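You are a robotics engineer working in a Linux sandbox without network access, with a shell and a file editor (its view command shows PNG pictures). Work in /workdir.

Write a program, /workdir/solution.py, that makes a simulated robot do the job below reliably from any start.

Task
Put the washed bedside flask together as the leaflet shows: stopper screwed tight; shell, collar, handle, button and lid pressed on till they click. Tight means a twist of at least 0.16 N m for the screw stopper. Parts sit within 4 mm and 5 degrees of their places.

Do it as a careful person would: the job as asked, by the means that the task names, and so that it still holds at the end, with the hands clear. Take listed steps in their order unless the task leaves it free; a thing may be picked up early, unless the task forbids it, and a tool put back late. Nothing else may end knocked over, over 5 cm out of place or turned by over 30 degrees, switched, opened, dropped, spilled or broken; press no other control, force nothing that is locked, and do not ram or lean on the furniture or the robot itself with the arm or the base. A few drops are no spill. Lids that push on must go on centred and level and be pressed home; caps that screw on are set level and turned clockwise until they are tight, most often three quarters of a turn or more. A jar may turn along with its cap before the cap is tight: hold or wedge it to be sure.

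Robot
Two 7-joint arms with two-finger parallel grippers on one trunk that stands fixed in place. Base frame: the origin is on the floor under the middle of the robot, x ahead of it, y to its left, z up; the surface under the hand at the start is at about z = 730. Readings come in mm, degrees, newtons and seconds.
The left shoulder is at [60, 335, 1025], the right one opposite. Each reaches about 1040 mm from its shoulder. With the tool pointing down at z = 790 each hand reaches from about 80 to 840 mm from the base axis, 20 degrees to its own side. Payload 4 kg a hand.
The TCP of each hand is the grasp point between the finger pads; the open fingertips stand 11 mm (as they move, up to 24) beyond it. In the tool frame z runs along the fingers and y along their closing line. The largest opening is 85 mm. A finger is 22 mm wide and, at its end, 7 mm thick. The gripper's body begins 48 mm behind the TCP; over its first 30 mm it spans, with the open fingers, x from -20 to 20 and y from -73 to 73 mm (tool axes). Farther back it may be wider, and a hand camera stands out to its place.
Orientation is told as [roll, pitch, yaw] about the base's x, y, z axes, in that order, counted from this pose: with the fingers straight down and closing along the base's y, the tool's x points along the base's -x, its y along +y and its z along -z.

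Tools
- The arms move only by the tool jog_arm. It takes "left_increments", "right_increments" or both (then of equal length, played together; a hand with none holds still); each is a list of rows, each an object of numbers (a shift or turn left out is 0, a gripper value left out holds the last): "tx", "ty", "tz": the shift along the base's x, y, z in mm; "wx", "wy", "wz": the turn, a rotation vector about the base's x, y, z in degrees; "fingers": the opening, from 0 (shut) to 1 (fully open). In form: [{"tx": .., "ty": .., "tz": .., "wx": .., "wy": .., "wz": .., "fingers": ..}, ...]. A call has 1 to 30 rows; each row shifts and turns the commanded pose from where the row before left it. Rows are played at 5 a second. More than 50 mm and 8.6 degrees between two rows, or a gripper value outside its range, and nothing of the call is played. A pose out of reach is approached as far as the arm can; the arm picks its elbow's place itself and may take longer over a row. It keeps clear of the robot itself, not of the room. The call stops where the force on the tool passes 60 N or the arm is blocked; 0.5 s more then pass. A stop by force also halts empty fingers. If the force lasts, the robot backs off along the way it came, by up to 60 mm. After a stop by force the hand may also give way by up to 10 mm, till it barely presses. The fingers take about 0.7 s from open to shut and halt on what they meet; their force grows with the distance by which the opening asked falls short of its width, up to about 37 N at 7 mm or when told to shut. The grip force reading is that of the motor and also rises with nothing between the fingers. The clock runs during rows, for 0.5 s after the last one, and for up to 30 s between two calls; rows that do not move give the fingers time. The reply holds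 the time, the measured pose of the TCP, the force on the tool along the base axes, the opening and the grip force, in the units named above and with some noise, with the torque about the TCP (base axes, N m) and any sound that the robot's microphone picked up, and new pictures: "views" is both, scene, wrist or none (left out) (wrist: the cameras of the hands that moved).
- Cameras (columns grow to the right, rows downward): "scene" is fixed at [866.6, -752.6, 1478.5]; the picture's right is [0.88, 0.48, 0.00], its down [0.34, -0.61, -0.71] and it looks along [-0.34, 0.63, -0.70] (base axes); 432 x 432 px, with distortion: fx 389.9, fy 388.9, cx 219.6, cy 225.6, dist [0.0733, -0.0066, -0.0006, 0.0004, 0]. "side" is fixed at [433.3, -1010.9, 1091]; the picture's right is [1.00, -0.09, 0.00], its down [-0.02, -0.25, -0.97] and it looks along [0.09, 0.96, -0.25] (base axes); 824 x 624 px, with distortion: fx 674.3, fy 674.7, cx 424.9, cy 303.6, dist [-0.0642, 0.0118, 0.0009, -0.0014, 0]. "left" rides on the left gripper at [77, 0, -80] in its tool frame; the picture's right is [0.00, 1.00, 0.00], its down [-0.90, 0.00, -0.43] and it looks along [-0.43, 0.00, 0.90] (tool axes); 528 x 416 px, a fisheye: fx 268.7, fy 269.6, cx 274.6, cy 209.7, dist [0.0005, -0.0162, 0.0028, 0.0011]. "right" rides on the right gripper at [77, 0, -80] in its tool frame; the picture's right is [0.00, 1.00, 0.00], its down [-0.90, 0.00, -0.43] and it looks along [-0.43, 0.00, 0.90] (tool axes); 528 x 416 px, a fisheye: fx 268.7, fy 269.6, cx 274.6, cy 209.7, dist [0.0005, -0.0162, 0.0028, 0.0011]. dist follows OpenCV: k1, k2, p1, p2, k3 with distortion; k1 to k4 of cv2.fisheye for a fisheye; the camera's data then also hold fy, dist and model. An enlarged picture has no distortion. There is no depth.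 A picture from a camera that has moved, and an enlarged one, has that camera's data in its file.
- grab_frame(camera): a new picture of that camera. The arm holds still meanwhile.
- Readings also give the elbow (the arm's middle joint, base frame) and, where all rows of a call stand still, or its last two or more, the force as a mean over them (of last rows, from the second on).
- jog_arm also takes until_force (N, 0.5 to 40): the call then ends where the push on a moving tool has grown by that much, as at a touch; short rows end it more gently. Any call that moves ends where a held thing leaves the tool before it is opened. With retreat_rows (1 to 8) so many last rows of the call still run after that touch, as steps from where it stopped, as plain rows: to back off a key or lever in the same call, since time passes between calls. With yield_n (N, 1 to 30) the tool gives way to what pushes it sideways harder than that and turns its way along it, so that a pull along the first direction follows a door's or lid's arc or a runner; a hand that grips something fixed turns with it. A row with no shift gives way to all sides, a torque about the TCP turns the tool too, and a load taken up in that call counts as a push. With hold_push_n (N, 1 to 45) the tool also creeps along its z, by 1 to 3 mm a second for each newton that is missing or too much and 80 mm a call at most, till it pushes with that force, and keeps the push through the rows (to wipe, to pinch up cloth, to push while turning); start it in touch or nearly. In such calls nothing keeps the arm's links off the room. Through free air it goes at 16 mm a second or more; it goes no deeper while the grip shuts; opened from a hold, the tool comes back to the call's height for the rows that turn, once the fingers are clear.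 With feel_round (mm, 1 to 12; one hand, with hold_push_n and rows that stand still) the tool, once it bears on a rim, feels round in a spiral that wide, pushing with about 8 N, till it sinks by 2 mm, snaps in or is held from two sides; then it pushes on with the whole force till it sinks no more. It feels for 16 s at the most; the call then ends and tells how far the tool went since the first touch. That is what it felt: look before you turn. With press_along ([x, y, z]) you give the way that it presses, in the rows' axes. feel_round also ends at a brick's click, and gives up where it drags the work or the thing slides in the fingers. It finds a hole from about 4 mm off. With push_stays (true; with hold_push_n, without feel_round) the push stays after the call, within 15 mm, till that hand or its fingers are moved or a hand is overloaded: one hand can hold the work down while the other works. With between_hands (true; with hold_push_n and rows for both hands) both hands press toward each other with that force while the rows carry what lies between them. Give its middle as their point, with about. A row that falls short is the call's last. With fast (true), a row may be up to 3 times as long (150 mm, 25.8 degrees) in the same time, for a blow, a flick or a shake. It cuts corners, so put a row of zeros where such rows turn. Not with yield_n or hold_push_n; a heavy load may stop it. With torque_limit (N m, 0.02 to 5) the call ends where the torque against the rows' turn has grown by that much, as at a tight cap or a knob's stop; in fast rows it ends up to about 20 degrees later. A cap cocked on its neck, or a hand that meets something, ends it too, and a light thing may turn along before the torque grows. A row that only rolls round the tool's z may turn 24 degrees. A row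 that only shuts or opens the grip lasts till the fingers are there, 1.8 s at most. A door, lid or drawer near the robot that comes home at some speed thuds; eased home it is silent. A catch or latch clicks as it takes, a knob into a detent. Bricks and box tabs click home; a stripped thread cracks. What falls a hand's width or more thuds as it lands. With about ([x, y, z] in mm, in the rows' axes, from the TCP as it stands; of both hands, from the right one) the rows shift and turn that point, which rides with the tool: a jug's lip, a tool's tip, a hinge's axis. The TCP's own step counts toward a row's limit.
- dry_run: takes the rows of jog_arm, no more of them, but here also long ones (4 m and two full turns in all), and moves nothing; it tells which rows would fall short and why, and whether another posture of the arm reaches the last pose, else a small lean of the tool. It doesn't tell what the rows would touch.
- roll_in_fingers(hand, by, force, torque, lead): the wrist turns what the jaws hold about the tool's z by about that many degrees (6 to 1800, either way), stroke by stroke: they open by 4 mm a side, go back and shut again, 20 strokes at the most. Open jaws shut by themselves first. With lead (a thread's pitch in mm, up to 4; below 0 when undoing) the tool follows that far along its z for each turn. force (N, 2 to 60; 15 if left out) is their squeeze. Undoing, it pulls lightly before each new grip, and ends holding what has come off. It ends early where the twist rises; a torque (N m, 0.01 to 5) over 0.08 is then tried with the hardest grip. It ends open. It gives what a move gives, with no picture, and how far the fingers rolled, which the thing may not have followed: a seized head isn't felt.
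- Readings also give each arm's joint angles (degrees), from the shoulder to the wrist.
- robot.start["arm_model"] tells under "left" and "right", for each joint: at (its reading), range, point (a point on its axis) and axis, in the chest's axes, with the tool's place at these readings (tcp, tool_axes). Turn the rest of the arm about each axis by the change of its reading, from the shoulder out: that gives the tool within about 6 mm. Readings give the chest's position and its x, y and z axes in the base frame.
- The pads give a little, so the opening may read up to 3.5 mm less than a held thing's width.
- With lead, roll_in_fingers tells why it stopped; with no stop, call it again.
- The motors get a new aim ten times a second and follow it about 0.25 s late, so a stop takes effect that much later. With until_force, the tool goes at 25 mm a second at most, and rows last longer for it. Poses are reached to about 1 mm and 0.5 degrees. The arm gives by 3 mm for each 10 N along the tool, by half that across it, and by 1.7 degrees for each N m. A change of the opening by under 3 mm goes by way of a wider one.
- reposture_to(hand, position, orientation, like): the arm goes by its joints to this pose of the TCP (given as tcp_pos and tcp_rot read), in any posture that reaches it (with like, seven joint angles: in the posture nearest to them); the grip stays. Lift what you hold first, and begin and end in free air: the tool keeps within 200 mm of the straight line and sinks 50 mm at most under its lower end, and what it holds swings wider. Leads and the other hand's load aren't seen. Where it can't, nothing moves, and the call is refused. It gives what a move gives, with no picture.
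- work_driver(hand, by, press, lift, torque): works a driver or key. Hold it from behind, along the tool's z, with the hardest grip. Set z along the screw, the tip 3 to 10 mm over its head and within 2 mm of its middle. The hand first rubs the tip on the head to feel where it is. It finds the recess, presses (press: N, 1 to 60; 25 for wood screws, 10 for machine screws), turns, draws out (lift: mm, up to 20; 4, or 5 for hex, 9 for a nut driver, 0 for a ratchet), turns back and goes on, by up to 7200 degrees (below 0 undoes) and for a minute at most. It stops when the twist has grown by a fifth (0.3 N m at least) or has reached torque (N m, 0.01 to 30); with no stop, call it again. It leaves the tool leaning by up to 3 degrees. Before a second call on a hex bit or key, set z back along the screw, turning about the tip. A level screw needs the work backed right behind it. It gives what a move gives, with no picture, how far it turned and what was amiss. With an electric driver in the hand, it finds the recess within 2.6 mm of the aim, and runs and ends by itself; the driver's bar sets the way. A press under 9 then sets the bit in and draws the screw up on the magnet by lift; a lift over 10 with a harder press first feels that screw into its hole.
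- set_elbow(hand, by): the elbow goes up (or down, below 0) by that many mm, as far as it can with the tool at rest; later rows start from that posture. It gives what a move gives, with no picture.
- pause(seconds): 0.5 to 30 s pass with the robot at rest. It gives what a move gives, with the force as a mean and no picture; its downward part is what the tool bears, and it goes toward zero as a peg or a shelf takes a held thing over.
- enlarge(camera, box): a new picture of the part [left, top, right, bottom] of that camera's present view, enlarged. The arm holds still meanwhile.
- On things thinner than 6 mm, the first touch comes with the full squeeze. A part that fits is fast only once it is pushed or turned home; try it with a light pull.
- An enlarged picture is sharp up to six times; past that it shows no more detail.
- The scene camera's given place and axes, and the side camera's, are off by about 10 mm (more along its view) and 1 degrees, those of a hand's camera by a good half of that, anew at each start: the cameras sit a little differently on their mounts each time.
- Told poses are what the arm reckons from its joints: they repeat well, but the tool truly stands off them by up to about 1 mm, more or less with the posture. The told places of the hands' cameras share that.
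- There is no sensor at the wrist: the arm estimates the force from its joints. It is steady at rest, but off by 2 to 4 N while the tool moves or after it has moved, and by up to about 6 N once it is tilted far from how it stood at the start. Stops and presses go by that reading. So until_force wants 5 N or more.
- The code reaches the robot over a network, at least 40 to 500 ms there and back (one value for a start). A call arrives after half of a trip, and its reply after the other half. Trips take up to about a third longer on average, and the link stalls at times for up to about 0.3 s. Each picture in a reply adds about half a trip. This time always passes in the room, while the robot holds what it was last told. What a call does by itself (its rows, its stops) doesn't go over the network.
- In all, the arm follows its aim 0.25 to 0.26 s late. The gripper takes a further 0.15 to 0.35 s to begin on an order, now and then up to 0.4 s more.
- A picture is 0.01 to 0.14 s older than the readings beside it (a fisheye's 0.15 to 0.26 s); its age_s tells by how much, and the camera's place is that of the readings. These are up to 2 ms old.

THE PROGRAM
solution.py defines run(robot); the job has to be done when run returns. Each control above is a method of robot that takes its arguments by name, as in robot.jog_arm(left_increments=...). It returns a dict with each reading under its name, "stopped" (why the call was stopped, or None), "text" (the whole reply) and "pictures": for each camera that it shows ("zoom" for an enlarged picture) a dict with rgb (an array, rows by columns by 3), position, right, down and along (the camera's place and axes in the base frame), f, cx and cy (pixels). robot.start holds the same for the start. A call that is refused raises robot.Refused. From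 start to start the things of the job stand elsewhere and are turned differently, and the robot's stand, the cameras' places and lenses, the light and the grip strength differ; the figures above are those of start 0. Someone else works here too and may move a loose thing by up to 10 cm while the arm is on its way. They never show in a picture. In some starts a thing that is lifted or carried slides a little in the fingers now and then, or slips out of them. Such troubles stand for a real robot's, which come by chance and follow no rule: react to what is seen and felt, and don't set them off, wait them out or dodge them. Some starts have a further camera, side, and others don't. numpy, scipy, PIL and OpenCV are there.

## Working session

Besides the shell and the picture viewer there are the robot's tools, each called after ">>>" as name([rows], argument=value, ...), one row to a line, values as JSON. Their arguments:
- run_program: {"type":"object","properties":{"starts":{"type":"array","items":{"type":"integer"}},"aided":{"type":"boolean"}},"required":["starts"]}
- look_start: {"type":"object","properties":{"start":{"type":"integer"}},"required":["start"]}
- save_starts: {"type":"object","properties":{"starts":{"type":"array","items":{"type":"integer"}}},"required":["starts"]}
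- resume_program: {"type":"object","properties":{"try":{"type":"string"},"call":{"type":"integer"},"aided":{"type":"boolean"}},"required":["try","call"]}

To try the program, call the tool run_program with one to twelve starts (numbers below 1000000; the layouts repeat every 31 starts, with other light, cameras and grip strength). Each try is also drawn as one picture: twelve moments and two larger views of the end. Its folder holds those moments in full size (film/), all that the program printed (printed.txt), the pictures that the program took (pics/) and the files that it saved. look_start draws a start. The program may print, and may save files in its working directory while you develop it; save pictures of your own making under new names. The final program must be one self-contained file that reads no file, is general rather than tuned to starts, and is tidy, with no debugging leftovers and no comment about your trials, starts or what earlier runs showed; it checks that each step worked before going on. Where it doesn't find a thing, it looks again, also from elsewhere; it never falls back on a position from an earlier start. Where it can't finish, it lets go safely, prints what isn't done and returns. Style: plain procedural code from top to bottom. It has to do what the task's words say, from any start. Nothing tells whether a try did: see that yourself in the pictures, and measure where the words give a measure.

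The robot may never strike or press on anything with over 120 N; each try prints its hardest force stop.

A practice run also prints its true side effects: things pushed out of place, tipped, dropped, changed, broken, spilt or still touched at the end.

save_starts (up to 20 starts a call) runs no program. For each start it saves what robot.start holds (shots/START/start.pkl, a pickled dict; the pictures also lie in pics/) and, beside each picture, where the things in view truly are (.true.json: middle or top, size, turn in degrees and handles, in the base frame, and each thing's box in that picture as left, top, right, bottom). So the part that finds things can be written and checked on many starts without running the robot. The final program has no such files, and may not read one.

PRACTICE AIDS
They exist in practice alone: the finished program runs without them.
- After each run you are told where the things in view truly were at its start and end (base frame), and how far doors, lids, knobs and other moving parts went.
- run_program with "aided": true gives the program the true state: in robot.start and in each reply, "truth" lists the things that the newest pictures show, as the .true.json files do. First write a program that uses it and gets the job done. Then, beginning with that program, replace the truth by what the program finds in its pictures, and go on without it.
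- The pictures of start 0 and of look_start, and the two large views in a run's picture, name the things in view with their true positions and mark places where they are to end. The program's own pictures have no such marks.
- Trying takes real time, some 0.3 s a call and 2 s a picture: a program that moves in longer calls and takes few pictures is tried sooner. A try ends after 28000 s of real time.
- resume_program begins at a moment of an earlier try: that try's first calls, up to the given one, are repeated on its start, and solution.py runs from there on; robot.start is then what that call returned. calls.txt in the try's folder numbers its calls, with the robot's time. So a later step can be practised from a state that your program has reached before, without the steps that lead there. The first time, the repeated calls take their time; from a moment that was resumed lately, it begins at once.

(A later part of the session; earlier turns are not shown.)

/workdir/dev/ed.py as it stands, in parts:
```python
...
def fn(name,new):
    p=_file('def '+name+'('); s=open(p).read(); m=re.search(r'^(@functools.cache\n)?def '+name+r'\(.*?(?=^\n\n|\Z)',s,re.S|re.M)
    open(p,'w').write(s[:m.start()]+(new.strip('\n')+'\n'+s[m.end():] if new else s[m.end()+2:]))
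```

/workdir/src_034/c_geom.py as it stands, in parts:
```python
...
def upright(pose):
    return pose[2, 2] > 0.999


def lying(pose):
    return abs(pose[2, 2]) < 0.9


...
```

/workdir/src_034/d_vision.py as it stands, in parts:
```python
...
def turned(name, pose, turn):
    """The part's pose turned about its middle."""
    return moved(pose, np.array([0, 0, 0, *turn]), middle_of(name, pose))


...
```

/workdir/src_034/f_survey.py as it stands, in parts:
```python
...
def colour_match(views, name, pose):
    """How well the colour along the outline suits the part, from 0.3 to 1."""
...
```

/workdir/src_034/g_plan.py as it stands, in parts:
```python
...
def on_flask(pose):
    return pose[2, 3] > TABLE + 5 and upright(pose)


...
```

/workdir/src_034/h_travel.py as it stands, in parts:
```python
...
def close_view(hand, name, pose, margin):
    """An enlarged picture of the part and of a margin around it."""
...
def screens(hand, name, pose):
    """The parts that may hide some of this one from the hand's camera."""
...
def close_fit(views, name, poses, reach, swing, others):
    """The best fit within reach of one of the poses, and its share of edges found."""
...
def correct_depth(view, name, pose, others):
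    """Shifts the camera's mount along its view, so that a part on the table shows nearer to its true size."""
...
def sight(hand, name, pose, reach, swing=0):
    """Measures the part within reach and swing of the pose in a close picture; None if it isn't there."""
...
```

```bash
cd /workdir && cat src/a_head.py src/b_shapes.py src/c_geom.py src/e_motion.py
```

```text
"""Puts the bedside flask together with two arms and their hand cameras.

Lengths are in mm and angles in degrees. Poses are 4 x 4 matrices in the base frame. A part's own
frame lies in the middle of its underside, with z up.
"""
import contextlib
import functools
import heapq
import itertools
import math
import re

import cv2
import numpy as np
from scipy import ndimage
from scipy.spatial.transform import Rotation

TABLE = 730.0
SIDES = {"left": 1, "right": -1}
SHOULDERS = {hand: np.array([60.0, 335 * side, 1025]) for hand, side in SIDES.items()}
PARKING = {hand: np.array([450.0, 450 * side, 1060]) for hand, side in SIDES.items()}
UPPER_ARM, FOREARM, TOOL_LENGTH = 421.0, 314.0, 310.0
DOWN = np.diag([-1.0, 1.0, -1.0, 1.0])

# The stretch of table that is searched: its corner, and its tiles with their side and search step.
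CORNER, TILES, TILE, STEP = np.array([130.0, -680.0, TABLE]), (6, 8), 160, 4
# Where the left hand looks over the table from: x, y, z, spin and tilt. The right hand mirrors it.
OUTLOOKS = [(460, 60, 1120, -145, 0), (600, 140, 1090, -95, 20), (480, -30, 1110, -35, 15),
            (620, 120, 1090, 25, 20), (560, 330, 1110, 90, 0)]
# How far from their expected places edges are looked for, round by round, in fitting a roughly known pose.
LONG_REACHES = (3, 2, 1.5, 1, 0.6, 0.4)

state = {}

# Outlines of the round parts: (radius, height, 1 where that corner shows as an edge, 2 if only from near).
PROFILES = {
    "foot": [(0, 0, 0), (38.8, 0, 1), (38.9, 12, 1), (32.5, 12, 0), (33.2, 19, 0), (31, 23, 1),
             (23.3, 23, 1), (21.6, 21, 0), (21.6, 11.5, 1), (0, 11.5, 0)],
    "cushion": [(7, 9, 0), (8.2, 0, 1), (19.7, 0, 2), (20.9, 2, 1), (20.6, 23.5, 1), (9.9, 24, 1), (7.2, 19, 0),
                (7, 9, 0)],
    "shell": [(35, 0, 0), (35.8, 0, 1), (35.8, 150, 1), (34.8, 150, 1), (35, 0, 0)],
    "liner": [(0, 0, 0), (25, 0, 0), (31.7, 10.5, 1), (31.7, 112, 0), (26, 120.5, 1), (18.3, 120.5, 0),
              (18.3, 162.6, 2), (16, 162.6, 1), (16, 120, 0), (0, 10, 0)],
    "spacer": [(20, 9, 0), (20, 0, 1), (32, 0, 0), (32.7, 1.2, 1), (32.9, 6.1, 1), (25.7, 6.1, 1), (25.7, 18.6, 0),
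               (25.1, 19.5, 1), (19.9, 19.5, 1), (20, 9, 0)],
    "seal": [(19.5, 11, 0), (20.8, 0, 1), (22.8, 0, 1), (22.9, 13, 0), (22, 14.5, 1), (15.7, 14.5, 1),
             (15.7, 11, 0), (19.5, 11, 0)],
    "collar": [(37, 0, 0), (38.8, 0, 1), (39.3, 25.5, 0), (28.5, 44, 0), (28.8, 63.6, 1), (24.9, 63.6, 1),
               (23.5, 62, 0), (23.5, 55.6, 0), (16.4, 55.6, 1), (15.3, 48, 0), (37, 20, 0), (37, 0, 0)],
    "strainer": [(0, 0, 0), (13, 0, 0), (14.6, 2.3, 1), (14.6, 50, 0), (18.8, 50, 1), (18.8, 66, 0),
                 (17.6, 67.6, 1), (12.8, 67.6, 1), (12.8, 2, 0), (0, 2, 0)],
    "stopper": [(0, 19.5, 0), (19.3, 19.5, 1), (19.3, 3.4, 2), (20.3, 0, 1), (22.3, 0, 2), (22.9, 1.4, 1),
                (22.9, 32, 0), (21.8, 34, 1), (9, 34, 1), (7.5, 22, 0), (0, 22, 0)],
    "button": [(0, 0, 0), (6.2, 0, 1), (7.6, 3.6, 0), (7.6, 9.6, 0), (10.8, 9.6, 1), (10.8, 20, 0),
               (9.1, 22, 1), (0, 22, 0)],
    "lid": [(0, 42, 0), (23.8, 42, 1), (23.3, 5.4, 2), (25.7, 0, 1), (28.9, 0, 1), (29, 44.7, 1), (27, 47, 1),
            (18.4, 47, 2), (16, 47, 2), (0, 47, 0)],
}
# Square features: lowest and highest x, y, z.
BOXES = {
    "handle": [(-20.8, -8.8, 107, 25.1, 8.8, 115.6), (14.6, -8.7, 9, 24.9, 8.7, 107),
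               (-24.3, -8.8, 1.5, 25.1, 8.8, 9), (-20.6, -6, 89, -12.6, 6, 107)],
    "collar": [(38.8, -9.4, 8.8, 53.8, 9.4, 29.8)],
}
# Further edges, each also mirrored in y: the collar's spout and socket, and the pads of the open fingers.
LINES = {
    "collar": [(-27, 10.7, 63.6, -46, 5.6, 63.6), (-28, 8, 63.6, -45.5, 3.2, 63.6),
               (40.6, 7.8, 29.8, 52.1, 7.8, 29.8), (40.6, 0, 29.8, 40.6, 7.8, 29.8),
               (52.1, 0, 29.8, 52.1, 7.8, 29.8)],
    "fingers": [(9.2, 45.4, -25.6, 9.2, 45.4, 9.7), (9.2, 50.9, -25.6, 9.2, 50.9, 9.7),
                (9.2, 42.6, 9.7, 9.2, 50.9, 9.7), (9.2, 45.4, -25.6, 9.2, 50.9, -25.6),
                (9.2, 42.6, 9.7, -10.2, 42.6, 9.7), (-10.2, 42.6, 9.7, -10.2, 42.6, -25.6)],
}
# Upright cylinders that enclose each part: middle along x, radius, bottom, top.
SOLIDS = {
    "foot": [(0, 39, 0, 23)], "cushion": [(0, 21, 0, 24)], "shell": [(0, 36, 0, 150)],
    "liner": [(0, 32, 0, 120), (0, 18.5, 0, 162.6)], "spacer": [(0, 33, 0, 6), (0, 26, 0, 19.5)],
    "seal": [(0, 23, 0, 14.5)], "collar": [(0, 39.5, 0, 33), (46, 11, 9, 30), (-37, 10, 45, 63.6), (0, 29, 0, 63.6)],
    "handle": [(-16, 11, 0, 116), (0, 11, 0, 116), (16, 11, 0, 116.5)], "strainer": [(0, 19, 0, 67.6)],
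    "stopper": [(0, 23, 0, 34)], "button": [(0, 11, 0, 22)], "lid": [(0, 29, 0, 47)],
}
PARTS = list(SOLIDS)
HEIGHTS = {name: solids[-1][3] for name, solids in SOLIDS.items()}
RADII = {name: max(abs(x) + radius for x, radius, _, _ in solids) for name, solids in SOLIDS.items()}

# How each part is gripped: its width there, how far the fingertips go below its top, and the squeeze.
GRIPS = {
    "foot": (66, 9, 66), "cushion": (42, 10, 5), "shell": (71.5, 30, 12), "liner": (37, 26, 12),
    "spacer": (51.5, 10, 6), "seal": (45.5, 12, 3), "collar": (57.6, 17, 58), "handle": (17.6, 22, 46),
    "strainer": (37.6, 8, 38), "stopper": (45.8, 20, 46), "button": (21.6, 9, 22), "lid": (58, 25, 58),
}
# Where a fallen part can be gripped: its width, the x and z of that place, and the part's axis that is spanned.
GIRTHS = {
    "foot": [(77.8, 0, 6, "round"), (77.8, 0, 3, "round")],
    "cushion": [(42, 0, 13, "round"), (42, 0, 7, "round"), (24, 0, 12, "z")],
    "shell": [(71.5, 0, z, "round") for z in (115, 135, 70, 25)],
    "liner": [(63.6, 0, 95, "round"), (36.6, 0, 148, "round"), (63.6, 0, 60, "round"), (63.6, 0, 25, "round")],
    "spacer": [(65.6, 0, 4, "round")],
    "seal": [(45.5, 0, 8, "round"), (45.5, 0, 4, "round"), (14.5, 0, 7.2, "z")],
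    "collar": [(78.2, 0, 14, "round"), (57.6, 0, 54, "round")],
    "handle": [*[(width, 19.8, z, axis) for z in (66, 85, 35) for width, axis in ((17.6, "y"), (10.3, "x"))],
               (17.6, -8, 111, "y"), (17.6, 8, 6, "y"), (49.4, 0.4, 5, "x"), (46, 2, 104, "x"), (7.5, -8, 5.2, "z")],
    "strainer": [(37.6, 0, 58, "round"), (37.6, 0, 54, "round"), (29.2, 0, 25, "round"), (67.6, 0, 33.8, "z")],
    "stopper": [(45.8, 0, 19, "round"), (45.8, 0, 10, "round"), (34, 0, 17, "z")],
    "button": [(21.6, 0, 15, "round"), (21.6, 0, 12, "round"), (22, 0, 11, "z")],
    "lid": [(58, 0, 26, "round"), (58, 0, 14, "round"), (47, 0, 23.5, "z")],
}
SPAN_TURNS = {"round": [(0, 0, turn) for turn in range(0, 360, 15)], "x": [(0, 0, 90), (0, 0, 270)],
              "y": [(0, 0, 0), (0, 0, 180)], "z": [(90, 0, 0), (270, 0, 0)]}
# Spots on the finger pads for such a grip: how far from the tip, and how far aside.
PAD_SPOTS = [(9, 0), (4, 0), (4, 6), (4, -6), (1, 0)]
# How each part may rest on the table: its tilt, and its roll about its own axis.
RESTS = {name: [(0, 0), (tilt, 0), (180, 0)] for name, tilt in {
    "foot": 90, "cushion": 90, "spacer": 118, "seal": 90, "strainer": 85, "stopper": 90, "lid": 90}.items()}
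RESTS.update(shell=[(0, 0), (90, 0)], liner=[(0, 0), (90, 0)], button=[(0, 0), (90, 0), (68, 0), (180, 0)],
             collar=[(0, 0), (106, 57), (106, -57), (180, 0)],
             handle=[(0, 0), (90, 0), (90, 90), (90, 180), (90, -90), (180, 0)])
# The colour along the outlines of those parts that are not grey: logarithms of red and of blue over green.
TINTS = {"foot": (-0.09, 0.25), "spacer": (0.16, -0.25), "seal": (0.44, -0.13), "collar": (-0.09, 0.25),
         "handle": (-0.06, 0.17), "strainer": (0.07, -0.22), "button": (0.5, -0.04)}
# Height of each part's underside in the finished flask, and the part that it is lined up with.
SEATS = {
    "cushion": (12, "foot"), "shell": (12, "foot"), "liner": (36, "shell"), "spacer": (156.7, "liner"),
    "seal": (187.5, "liner"), "collar": (152, "shell"), "handle": (75.5, "collar"), "strainer": (158.3, "collar"),
    "stopper": (208.5, "collar"), "button": (232.3, "stopper"), "lid": (216, "button"),
}
# The hardest push, in newtons, for each part that has to click.
CLICK_FORCES = {"shell": 18, "collar": 18, "handle": 9, "button": 14, "lid": 26}
# Parts that are laid on loosely and then fastened from above, and what the other hand holds meanwhile.
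STEADIED = {"collar": "shell", "stopper": "collar", "lid": "collar"}
# How the flask is held from the side: the width and the height of the grip, and the tilts of the tool.
SIDE_GRIPS = {"shell": (71.5, 115, -60, -75, 80), "collar": (78.2, 14, -75, -88, 90)}
HANDLE_OFFSET, THREAD_DEPTH, THREAD_PITCH, TWIST = 62.9, 6.0, 4.0, 0.24
SIDE_RUN, PRESS_OPENING, HOLDER_LOAD, REGRIP_COST, TRIES = 70.0, 46.0, 12.0, 2.0, 14


# ---------------------------------------------------------------- geometry

def frame(position=(0, 0, 0), turn=(0, 0, 0)):
    """The pose with this position and rotation vector."""
    pose = np.eye(4)
    pose[:3, :3] = cv2.Rodrigues(np.radians(np.array(turn, float)))[0]
    pose[:3, 3] = position
    return pose


def apply(pose, points):
    return np.asarray(points, float) @ pose[:3, :3].T + pose[:3, 3]


def lifted(pose, height):
    return frame((0, 0, height)) @ pose


def backed(pose, distance):
    return pose @ frame((0, 0, -distance))


def inverse(pose):
    return np.linalg.inv(pose)


def turn_of(rotation):
    return Rotation.from_matrix(rotation[:3, :3]).as_rotvec(degrees=True)


def unit(vectors):
    return vectors / (np.linalg.norm(vectors, axis=-1, keepdims=True) + 1e-12)


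def lean_of(tool):
    """The angle between the fingers and straight down."""
    return np.degrees(np.arccos(np.clip(-tool[2, 2], -1, 1)))


def heading(vector):
    return np.degrees(np.arctan2(vector[1], vector[0]))


def wrap(angle):
    return (angle + 180) % 360 - 180


def line_points(a, b, spacing):
    """Points along a line, with their direction."""
    count = max(2, int(np.linalg.norm(b - a) / spacing))
    points = a + (np.arange(count)[:, None] + 0.5) / count * (b - a)
    return np.hstack([points, np.tile(unit(b - a), (count, 1))])


def box_corners(box):
    return np.array(list(itertools.product(*zip(box[:3], box[3:]))), float)


@functools.cache
def box_lines(box, spacing):
    corners = box_corners(box)
    return np.vstack([line_points(corners[i], corners[i | bit], spacing)
                      for i in range(8) for bit in (1, 2, 4) if not i & bit])


def hidden(name, points, eye):
    """Tells which points the part hides from the eye, all in the part's frame."""
    ray = unit(eye - points)
    blocked = np.zeros(len(points), bool)
    profile = PROFILES.get(name, [])
    for (r0, z0, _), (r1, z1, _) in zip(profile, profile[1:]):
        if abs(z1 - z0) < 1e-6:
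            t = (z0 - points[:, 2]) / (ray[:, 2] + 1e-9)
            r = np.hypot(*(points + t[:, None] * ray).T[:2])
            blocked |= (t > 1.2) & ((r - r0) * (r - r1) < 0)
            continue
        slope = (r1 - r0) / (z1 - z0)
        radius = r0 + slope * (points[:, 2] - z0)
        a = (ray[:, :2] ** 2).sum(1) - (slope * ray[:, 2]) ** 2 + 1e-12
        b = (ray[:, :2] * points[:, :2]).sum(1) - radius * slope * ray[:, 2]
        root = b * b - a * ((points[:, :2] ** 2).sum(1) - radius ** 2)
        for sign in (-1, 1):
            t = (-b + sign * np.sqrt(np.abs(root))) / a
            z = points[:, 2] + t * ray[:, 2]
            blocked |= (root > 0) & (t > 1.2) & ((z - z0) * (z - z1) < 0)
    for box in BOXES.get(name, []):
        t = (np.reshape(box, (2, 1, 3)) - points) / (ray + 1e-9)
        blocked |= t.max(0).min(1) > np.maximum(t.min(0).max(1), 0) + 0.3
    return blocked


def outline(name, eye, near=True):
    """Rows of point and direction on the edges that the eye sees, in the part's frame."""
    spacing = 2.0 if near else 3.0
    rows = [box_lines(box, spacing) for box in BOXES.get(name, [])]
    for line, side in itertools.product(LINES.get(name, []), (-1, 1)):
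        rows.append(line_points(*np.reshape(line, (2, 3)) * [1.0, side, 1.0], spacing))
    profile = PROFILES.get(name, [])
    for (r0, z0, _), (r, z, sharp), (r1, z1, _) in zip(profile, profile[1:], profile[2:]):
        angle = np.linspace(0, 2 * np.pi, int(2 * np.pi * r / spacing), endpoint=False)
        c, s = np.cos(angle), np.sin(angle)
        out, up = eye[0] * c + eye[1] * s - r, eye[2] - z
        grazed = (out * (z - z0) - up * (r - r0)) * (out * (z1 - z) - up * (r1 - r)) < 0
        rows.append(np.column_stack([r * c, r * s, z + 0 * c, -s, c, 0 * c])[grazed | (0 < sharp <= 1 + near)])
    for (r0, z0, _), (r1, z1, _) in zip(profile, profile[1:]):
        if z1 - z0 > 3:
            cosine = (r0 + (r1 - r0) * (eye[2] - z0) / (z1 - z0)) / (np.hypot(*eye[:2]) + 1e-9)
            for sign in (-1, 1) if abs(cosine) < 1 else ():
                angle = np.arctan2(eye[1], eye[0]) + sign * np.arccos(cosine)
                c, s = np.cos(angle), np.sin(angle)
                rows.append(line_points(np.array([r0 * c, r0 * s, z0]), np.array([r1 * c, r1 * s, z1]), spacing))
    rows = np.vstack(rows)
    return rows[~hidden(name, rows[:, :3], eye)]


def gap_to(name, pose, points, grounded=False):
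    """Distances of the points from the part; grounded, the space under it counts as its own."""
    x, y, z = np.moveaxis(apply(inverse(pose), points), -1, 0)
    return np.min([np.hypot((np.hypot(x - middle, y) - radius).clip(0), z - np.clip(z, -np.inf if grounded else bottom, top))
                   for middle, radius, bottom, top in SOLIDS[name]], 0)


@functools.cache
def hull_points(name):
    """Points on the outside of the part, in its own frame."""
    return np.array([(middle + radius * np.cos(angle), radius * np.sin(angle), z)
                     for middle, radius, bottom, top in SOLIDS[name]
                     for z in np.linspace(bottom, top, 2 + int((top - bottom) / 40))
                     for angle in np.linspace(0, 2 * np.pi, 4 + int(radius / 3), endpoint=False)])


def middle_of(name, pose):
    return apply(pose, [0, 0, HEIGHTS[name] / 2])


def top_of(name, pose):
    return apply(pose, hull_points(name))[:, 2].max()


def upright(pose):
    return pose[2, 2] > 0.999


def lying(pose):
    return abs(pose[2, 2]) < 0.9


def resting(name, tilt, roll):
    """The pose of the part that rests so on level ground, with its middle over the origin."""
    pose = frame(turn=(0, tilt, 0)) @ frame((0, 0, -HEIGHTS[name] / 2), (0, 0, roll))
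    lows = [pose[2, 3] + z * pose[2, 2] - r * np.hypot(*pose[2, :2]) for r, z, _ in PROFILES.get(name, [(0, 0, 0)])]
    lows += [apply(pose, box_corners(box))[:, 2].min() for box in BOXES.get(name, [])]
    return lifted(pose, -min(lows))


def rests(name, tilt=0, roll=0):
    """The resting pose in as many yaws as it takes to find the part."""
    pose = resting(name, tilt, roll)
    count = int(HEIGHTS[name] / 4) + 14 if lying(pose) else 18 if name == "handle" else 1
    return [frame(turn=(0, 0, yaw)) @ pose for yaw in np.linspace(0, 360, count, endpoint=False)]

# ---------------------------------------------------------------- moving the arms

def call(control, **arguments):
    """Calls the robot, and keeps its newest readings and the sounds that it heard."""
    reply = getattr(state["robot"], control)(**arguments)
    if "left_tcp_pos" in reply:
        state["readings"] = reply
    for line in reply["text"].splitlines():
        if line.startswith("heard"):
            state["sounds"] += re.findall(r"snap|click|pop|crack|thud", line)
            state["clicks"] += line.count("snap")
            state["popped"] += line.count("pop")
    return reply


def reading(hand, name):
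    return np.array(state["readings"][f"{hand}_{name}"], float)


def tool_pose(hand):
    turn = Rotation.from_euler("xyz", reading(hand, "tcp_rot"), degrees=True)
    return frame(reading(hand, "tcp_pos"), turn.as_rotvec(degrees=True)) @ DOWN


def hand_pose(position, yaw, tilt=0):
    """A tool pose whose fingers point down, swung by tilt toward the camera's side."""
    return frame(position, (0, 0, yaw)) @ frame(turn=(0, tilt, 0)) @ DOWN


def bearing(hand, position):
    return heading(position[:2] - SHOULDERS[hand][:2])


def middle_yaw(hand, pose):
    """The tool's yaw in the middle of the wrist's range."""
    return bearing(hand, apply(pose, [0, 0, -TOOL_LENGTH])) + 180


def lean_and_spin(hand, pose):
    """The tool's swing away from straight down, and its yaw counted from the middle yaw."""
    lean = unit(np.cross([0, 0, -1], pose[:3, 2])) * lean_of(pose)
    return lean, wrap(heading(-(frame(turn=-lean) @ pose)[:, 0]) - middle_yaw(hand, pose))


def way(hand, start, end, pace=45.0):
    """Poses from start to end, a row apart, that never wind the wrist through its stop."""
    (lean0, spin0), (lean1, spin1) = lean_and_spin(hand, start), lean_and_spin(hand, end)
    yaw0, yaw1 = spin0 + middle_yaw(hand, start), spin1 + middle_yaw(hand, end)
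    shift, swing = end[:3, 3] - start[:3, 3], np.linalg.norm(lean1 - lean0)
    angle = np.sqrt(swing ** 2 + (yaw1 - yaw0) ** 2 + swing * abs(yaw1 - yaw0))
    count = int(max(np.linalg.norm(shift) / pace, angle / 8)) + 1
    return [frame(start[:3, 3] + t * shift, lean0 + t * (lean1 - lean0)) @ hand_pose((0, 0, 0), yaw0 + t * (yaw1 - yaw0))
            for t in np.arange(1, count + 1) / count]


def aimed_pose(hand):
    """The pose that the arm aims at. It rounds its aim, so only part of a small miss is a true one."""
    aim, tool = state["aim"].get(hand, tool_pose(hand)), tool_pose(hand)
    miss, rounding = np.array([*(tool - aim)[:3, 3], *turn_of(tool @ inverse(aim))]), np.repeat([0.5, 0.25], 3)
    return moved(aim, miss - np.clip(0.7 * miss, -rounding, rounding), aim[:3, 3])


def play(hand, poses, opening=None, rest=0, **options):
    """Leads the tool through the poses, and gives the reason if it was stopped."""
    aim, rows = aimed_pose(hand), []
    for pose in poses:
        step = np.round([*(pose - aim)[:3, 3], *turn_of(pose @ inverse(aim))], 1)
        rows.append(dict(zip(("tx", "ty", "tz", "wx", "wy", "wz"), step.tolist())))
        aim = moved(aim, step, aim[:3, 3])
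    state["aim"][hand] = aim
    rows += [{"tx": 0.0} for _ in range(rest)]
    if opening is not None:
        rows[0]["fingers"] = float(np.clip(opening / 85, 0, 1))
    for first in range(0, len(rows), 30):
        stopped = call("jog_arm", **{f"{hand}_increments": rows[first:first + 30]}, **options)["stopped"]
        if stopped:
            return stopped
    return None


def nudge(hand, height):
    """Shifts the arm's aim up or down, whether or not the tool can follow."""
    call("jog_arm", **{f"{hand}_increments": [{"tz": float(height)}]})


def move(hand, pose, pace=45.0, **options):
    return play(hand, way(hand, tool_pose(hand), pose, pace), **options)
```

```bash
cd /workdir && cat src/h_travel.py
```

```text
# ---------------------------------------------------------------- travelling

def out_of_reach(hand, pose, reason):
    """Notes a pose that later plans should shun, and gives the error to raise."""
    state["shunned"][hand].append(arm_posture(hand, pose)[2])
    return RuntimeError(reason)


def go_to(hand, pose, pace=20.0):
    """Moves the tool straight to the pose, and checks that it got there."""
    for _ in range(2):
        stopped = move(hand, pose, pace, rest=2)
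        if stopped:
            raise RuntimeError(stopped)
        if np.linalg.norm((tool_pose(hand) - pose)[:3, 3]) < 1.8:
            return
    raise out_of_reach(hand, pose, "the arm does not reach its aim")


def raise_elbow(hand):
    sag = arm_posture(hand, tool_pose(hand))[1][2] - reading(hand, "elbow")[2]
    if sag > 8:
        call("set_elbow", hand=hand, by=float(sag))


def travel(hand, pose, opening=None):
    """Takes the tool to the pose along a clear way."""
    poses = route(hand, tool_pose(hand), pose, opening or float(reading(hand, "opening")))
    if poses is None:
        raise out_of_reach(hand, pose, "there is no clear way")
    stopped = play(hand, poses, opening, rest=2)
    if stopped:
        raise RuntimeError(stopped)
    raise_elbow(hand)
    if np.linalg.norm((tool_pose(hand) - pose)[:3, 3]) > 8:
        go_to(hand, pose)


def park(hand):
    if np.linalg.norm(tool_pose(hand)[:3, 3] - PARKING[hand]) > 20:
        spin = np.clip(lean_and_spin(hand, tool_pose(hand))[1], -130, 130)
        travel(hand, hand_pose(PARKING[hand], bearing(hand, PARKING[hand]) + 180 + spin))


def work_with(hand):
    park("left" if hand == "right" else "right")
    state["working"] = hand


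def advance(hand, pose, pace, force):
    """Moves the tool gently to the pose; tells whether it got there without touching anything."""
    state["sounds"] = []
    for _ in range(6):
        before = tool_pose(hand)
        stopped = move(hand, pose, pace, until_force=force)
        if not stopped:
            return True
        if "left the tool" in stopped:
            raise RuntimeError(stopped)
        progress = (tool_pose(hand) - before)[:3, 3] @ unit((pose - before)[:3, 3])
        if state["sounds"] or progress < 0.5 + pace / 2:
            break
    return False


def set_fingers(hand, opening):
    play(hand, [], min(opening, 85), rest=3)


# ---------------------------------------------------------------- looking

def view_from(hand, picture):
    return make_view(hand, picture, tool_pose(hand), float(reading(hand, "opening")))


def wide_view(hand):
    return view_from(hand, call("grab_frame", camera=hand)["pictures"][hand])


def close_view(hand, name, pose, margin):
    """An enlarged picture of the part and of a margin around it."""
    first = state["first view"][hand]
    view = {**first, "told": tool_pose(hand) @ inverse(first["tool"]) @ first["told"]}
    pixels, size = project(view, apply(pose, hull_points(name))), np.array(view["free"].shape[::-1])
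    half = np.ptp(pixels, axis=0).max() / 2 + margin * pixels_per_mm(view, apply(pose, [0, 0, HEIGHTS[name]]))
    half = np.clip(half, 45, size.min() / 2)
    middle = np.clip((pixels.min(0) + pixels.max(0)) / 2, half, size - half)
    box = [int(edge) for edge in (*(middle - half), *(middle + half))]
    return view_from(hand, call("enlarge", camera=hand, box=box)["pictures"]["zoom"])


def screens(hand, name, pose):
    """The parts that may hide some of this one from the hand's camera."""
    places = dict(state["places"])
    if hand in state["held"]:
        places[state["held"][hand][0]] = tool_pose(hand) @ state["held"][hand][1]
    return [(other, place) for other, place in places.items()
            if other != name and np.linalg.norm((place - pose)[:2, 3]) < 160]


def evidence(view, name, pose, others):
    """How strongly the picture speaks for the pose: edges that show count for it, and missing ones against."""
    _, pixels, normals = seen_edges(view, name, pose, others)
    field = view_field(view, 0.7 * pixels_per_mm(view, pose[:3, 3]))
    return np.sum((sample(field, pixels) * doubled(normals)).sum(1) - 0.2)


def best_yaw(views, pose, swing, others):
    """The collar's pose turned by up to swing so that it matches best, with the handle once that is on."""
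    def match(collar):
        pieces = [("collar", collar)] + [("handle", seat_pose("handle", collar))] * ("handle" in state["built"])
        return sum(evidence(view, *piece, others) for view in views for piece in pieces)
    return max((pose @ frame(turn=(0, 0, yaw)) for yaw in range(-swing, swing + 1, 2)), key=match)


def close_fit(views, name, poses, reach, swing, others):
    """The best fit within reach of one of the poses, and its share of edges found."""
    found = [slide_search(views, name, pose, level_grid(reach, 2), 2, others) for pose in poses]
    pose = slide_search(views, name, max(found, key=lambda each: each[1])[0], level_grid(2, 0.5), 0.7, others)[0]
    if name == "collar":
        pose = best_yaw(views, pose, swing, [other for other in others if other[0] != "handle"])
    return refine(views, name, pose, np.eye(6)[table_freedoms(name, pose)], others=others)


def correct_depth(view, name, pose, others):
    """Shifts the camera's mount along its view, so that a part on the table shows nearer to its true size."""
    camera = camera_pose(view)
    ray = unit(apply(pose, [0, 0, HEIGHTS[name]]) - camera[:3, 3])
    shifts = np.vstack([level_grid(2, 0.5) + depth * ray for depth in range(-5, 6)])
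    free, share = refine([view], name, slide_search([view], name, pose, shifts, 0.7, others)[0],
                         np.eye(6)[[2, *table_freedoms(name, pose)]], others=others)
    nearer = np.clip((pose - free)[2, 3] / camera[2, 2], -4, 4) * (share > 0.55)
    state["mount"][view["hand"]] = state["mount"][view["hand"]] @ frame((0, 0, 0.6 * nearer))


def sight(hand, name, pose, reach, swing=0):
    """Measures the part within reach and swing of the pose in a close picture; None if it isn't there."""
    limit = min(swing, 15 if lying(pose) else 45 if name == "handle" else 0)
    poses = [turned(name, pose, (0, 0, yaw)) for yaw in range(-limit, limit + 1, 3)]
    views, others = [close_view(hand, name, pose, reach + 4)], screens(hand, name, pose)
    pose, share = close_fit(views, name, poses, reach, swing, others)
    if upright(pose) and not on_flask(pose) and name != "handle":
        correct_depth(views[0], name, pose, others)
        pose, share = close_fit(views, name, [pose], 2, 4, others)
    doubt = 0 if on_flask(pose) else 1 - colour_match(views, name, pose)
    return pose if share > 0.33 + 0.3 * doubt else None


def look_over_table():
    """Pictures of the whole table, from both hands."""
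    views = []
    for hand, side in SIDES.items():
        work_with(hand)
        for x, y, z, spin, tilt in OUTLOOKS[::1 if reading(hand, "joint angles")[6] > 0 else -1]:
            position = np.array([x, side * y, z])
            with contextlib.suppress(RuntimeError):
                travel(hand, hand_pose(position, bearing(hand, position) + 180 + side * spin, tilt), 85)
                views.append(wide_view(hand))
    return views


def look_around(point, distance, look):
    """Pictures of a place from three sides, taken by the nearer hand."""
    hand, views = min(SIDES, key=lambda each: abs(np.linalg.norm((point - SHOULDERS[each])[:2]) - 500)), []
    work_with(hand)
    for spin in (-80, 0, 80)[::1 if lean_and_spin(hand, tool_pose(hand))[1] < 0 else -1]:
        for farther, lean in itertools.product((0, 70, 140), (5, 20, 35, 50, -15)):
            pose = hand_pose(point, bearing(hand, point) + 180, lean) @ frame((0, 0, -distance - farther), (0, 0, -spin))
            if strain(hand, pose, 3) < np.inf and room_for(hand, pose, 85) > 25:
                travel(hand, pose, 85)
                views.append(look(hand))
                break
    return views


def survey():
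    """Calibrates the hand cameras and maps the parts and all else on the table."""
    views = [view_from(hand, state["robot"].start["pictures"][hand]) for hand in SIDES]
    state["first view"] = dict(zip(SIDES, views))
    for hand, side in SIDES.items():
        play(hand, [tool_pose(hand) @ frame(turn=(0, 0, -20 * side * np.sign(reading(hand, "joint angles")[6])))])
    views += look_over_table()
    for hand in SIDES:
        own = [view for view in views if view["hand"] == hand and view["opening"] > 84]
        state["white"][hand] = table_colour(own)
        centre_on_fingers(own)
    views = [make_view(view["hand"], view["lens"], view["tool"], view["opening"]) for view in views]
    state["places"] = find_parts(views)
    state["table"] = cv2.convexHull(np.float32([pose[:2, 3] for pose in state["places"].values()]))
    state["heights"] = find_obstacles(views, state["places"])
    state["known"] = [place[hand][:2] for place in (SHOULDERS, PARKING) for hand in SIDES]
    state["known"] += [view["tool"][:2, 3] - [60, 0] for view in views]
    map_room()


def resting_fits(views, name, point, others):
    """Fits of the part near the point in each way that it may rest; a lying one is also tried end for end."""
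    for angles in RESTS[name]:
        pose, share = close_fit(views, name, [frame((*point[:2], TABLE)) @ rest for rest in rests(name, *angles)], 20, 180, others)
        if not lying(pose):
            yield pose, share
            continue
        swapped = [turned(name, pose, (0, 0, yaw)) for yaw in (176, 180, 184)]
        for each in pose, close_fit(views, name, swapped, 8, 180, others)[0]:
            freedoms = [*np.eye(6)[[0, 1, 2, 5]], [0, 0, 0, -each[1, 2], each[0, 2], 0]]
            yield refine(views, name, each, freedoms, middle_of(name, each), others, LONG_REACHES)


def leaning_fit(views, name, pose, others):
    """The best fit near the pose for a part that is propped up on something."""
    shifts = np.vstack([level_grid(9, 3) + [0, 0, rise] for rise in range(0, 25, 3)])
    found = [slide_search(views, name, turned(name, pose, turn), shifts, 2.5, others) for turn in level_grid(24, 8)]
    pose = max(found, key=lambda each: each[1])[0]
    return refine(views, name, pose, np.eye(6), middle_of(name, pose), others, LONG_REACHES)


def lettering(view, pose):
    """How much of the dark lettering near the lower end of the shell shows where this pose would have it."""
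    angles = np.radians(np.arange(360))
    outward = np.column_stack([np.cos(angles), np.sin(angles), 0 * angles]) @ pose[:3, :3].T
    rings = np.array([RADII["shell"] * outward + apply(pose, [0, 0, z]) for z in (17, 40, 31, 32.5, 34)])
    pixels = project(view, rings[:, (unit(camera_pose(view)[:3, 3] - rings[3]) * outward).sum(1) > 0.15])
    light = sample(view["log"], pixels).mean(2) * sample(view["free"], pixels).min(0)
    return np.sum(light[:2].min(0) - light[2:].min(0) > 0.1)


def inspect(name, guess):
    """Tells from close by how the part rests near the guess, and how well that fits."""
    point = middle_of(name, guess)
    distance = max(150, HEIGHTS[name] + 40)
    views = look_around(point, distance, functools.partial(close_view, name=name, pose=guess, margin=30))
    others = screens(state["working"], name, guess)
    if not views:
        return guess, 0.0
    if on_flask(guess):
        return close_fit(views, name, [guess], 2, 180, others)

    def merit(fit):
        signs = sum(evidence(view, name, fit[0], others) + 6 * (name == "shell" and lettering(view, fit[0])) for view in views)
        return np.sqrt(fit[1]) * max(signs, 1) * (1.2 if upright(fit[0]) else 1)

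    fits = sorted(resting_fits(views, name, point, others), key=merit, reverse=True)
    pose, share = fits[0]
    if 0.2 < share < 0.55:
        leaning = [leaning_fit(views, name, each, others) for each, _ in fits[:3]]
        pose, share = max([fits[0]] + [fit for fit in leaning if fit[1] > share + 0.12 and not upright(fit[0])], key=merit)
    return pose, share * colour_match(views, name, pose)


def possible_places(name, last):
    """Poses near which a lost part may be: under its last place, around there, and anywhere on the table."""
    poses = [rest for angles in RESTS[name] for rest in rests(name, *angles)]
    below = None if last is None else np.array([*middle_of(name, last)[:2], TABLE])
    if last is not None:
        over_flask = state["built"] and np.linalg.norm(below - state["places"]["foot"][:3, 3]) < 45
        yield seat_pose(name, state["places"][SEATS[name][1]]) if over_flask else frame(below)
        views = look_around(below, 260 + 0.7 * HEIGHTS[name], wide_view)
        yield from [pose for pose, score in table_fits(views, name, poses, count=24, near=below)[:3] if score > 0.15]
    yield from [pose for pose, score in table_fits(look_over_table(), name, poses, count=24)[:4] if score > 0.12]


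def search(name):
    """Looks for a part that is not where it was."""
    last, tried, fits = state["places"].pop(name, None), [], [(None, 0)]
    for guess in possible_places(name, last):
        if all(np.linalg.norm(middle_of(name, guess) - middle) > 6 for middle in tried):
            tried.append(middle_of(name, guess))
            fits.append(inspect(name, guess))
        if fits[-1][1] > 0.5:
            break
    pose, share = max(fits, key=lambda fit: fit[1])
    if share < 0.33:
        state["misses"] += 1
        raise RuntimeError(f"the {name} is nowhere to be seen")
    state["places"][name] = pose
    map_room()
```

```bash
cd /workdir && export OPENBLAS_NUM_THREADS=1 && cat > /tmp/e1.py <<'E'
exec(open('dev/ed.py').read())
fn('sight', '''def sight(hand, name, guess, reach, swing=0):
    """Measures the part within reach and swing of the guess in a close picture; None if it isn't there."""
    limit = min(swing, 15 if lying(guess) else 45 if name == "handle" else 0)
    poses = [turned(name, guess, (0, 0, yaw)) for yaw in range(-limit, limit + 1, 3)]
    views, others = [close_view(hand, name, guess, reach + 4)], screens(hand, name, guess)
    pose, share = close_fit(views, name, poses, reach, swing, others)
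    if upright(pose) and not on_flask(pose) and name != "handle":
        correct_depth(views[0], name, pose, others)
        pose, share = close_fit(views, name, [pose], 2, 4, others)
    doubt = 0 if on_flask(pose) else 1 - colour_match(views, name, pose) + 0.5 * (abs(pose - guess)[:2, 3].max() > reach - 1)
    return pose if share > 0.33 + 0.3 * doubt else None
''')
E
python /tmp/e1.py && grep -n "def sight" -A 13 src/h_travel.py && sh mk.sh && timeout 500 python dev/mock.py 1 20 16 3 2>&1 | tail -8
```

```text
138:def sight(hand, name, guess, reach, swing=0):
139-    """Measures the part within reach and swing of the guess in a close picture; None if it isn't there."""
140-    limit = min(swing, 15 if lying(guess) else 45 if name == "handle" else 0)
141-    poses = [turned(name, guess, (0, 0, yaw)) for yaw in range(-limit, limit + 1, 3)]
142-    views, others = [close_view(hand, name, guess, reach + 4)], screens(hand, name, guess)
143-    pose, share = close_fit(views, name, poses, reach, swing, others)
144-    if upright(pose) and not on_flask(pose) and name != "handle":
145-        correct_depth(views[0], name, pose, others)
146-        pose, share = close_fit(views, name, [pose], 2, 4, others)
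147-    doubt = 0 if on_flask(pose) else 1 - colour_match(views, name, pose) + 0.5 * (abs(pose - guess)[:2, 3].max() > reach - 1)
148-    return pose if share > 0.33 + 0.3 * doubt else None
149-
150-
151-def look_over_table():
20 34s stay3.8/4.9 col:l0,6.1 [r95,1.4] han>T:r20,1.5 [r105,1.5] lid:r30,3.3 [r105,1.5]
16 26s stay2.6/1.3 foo>T:r0,1.3 col:r30,6.0 [l-85,0.0] han:r-10,2.9 [l0,0.7] but:l40,3.2 [l0,0.8]
3 25s stay0.3/0.1 sea:r0,2.5 [l-105,0.0] [l-95,0.1] [l-95,0.1]
```

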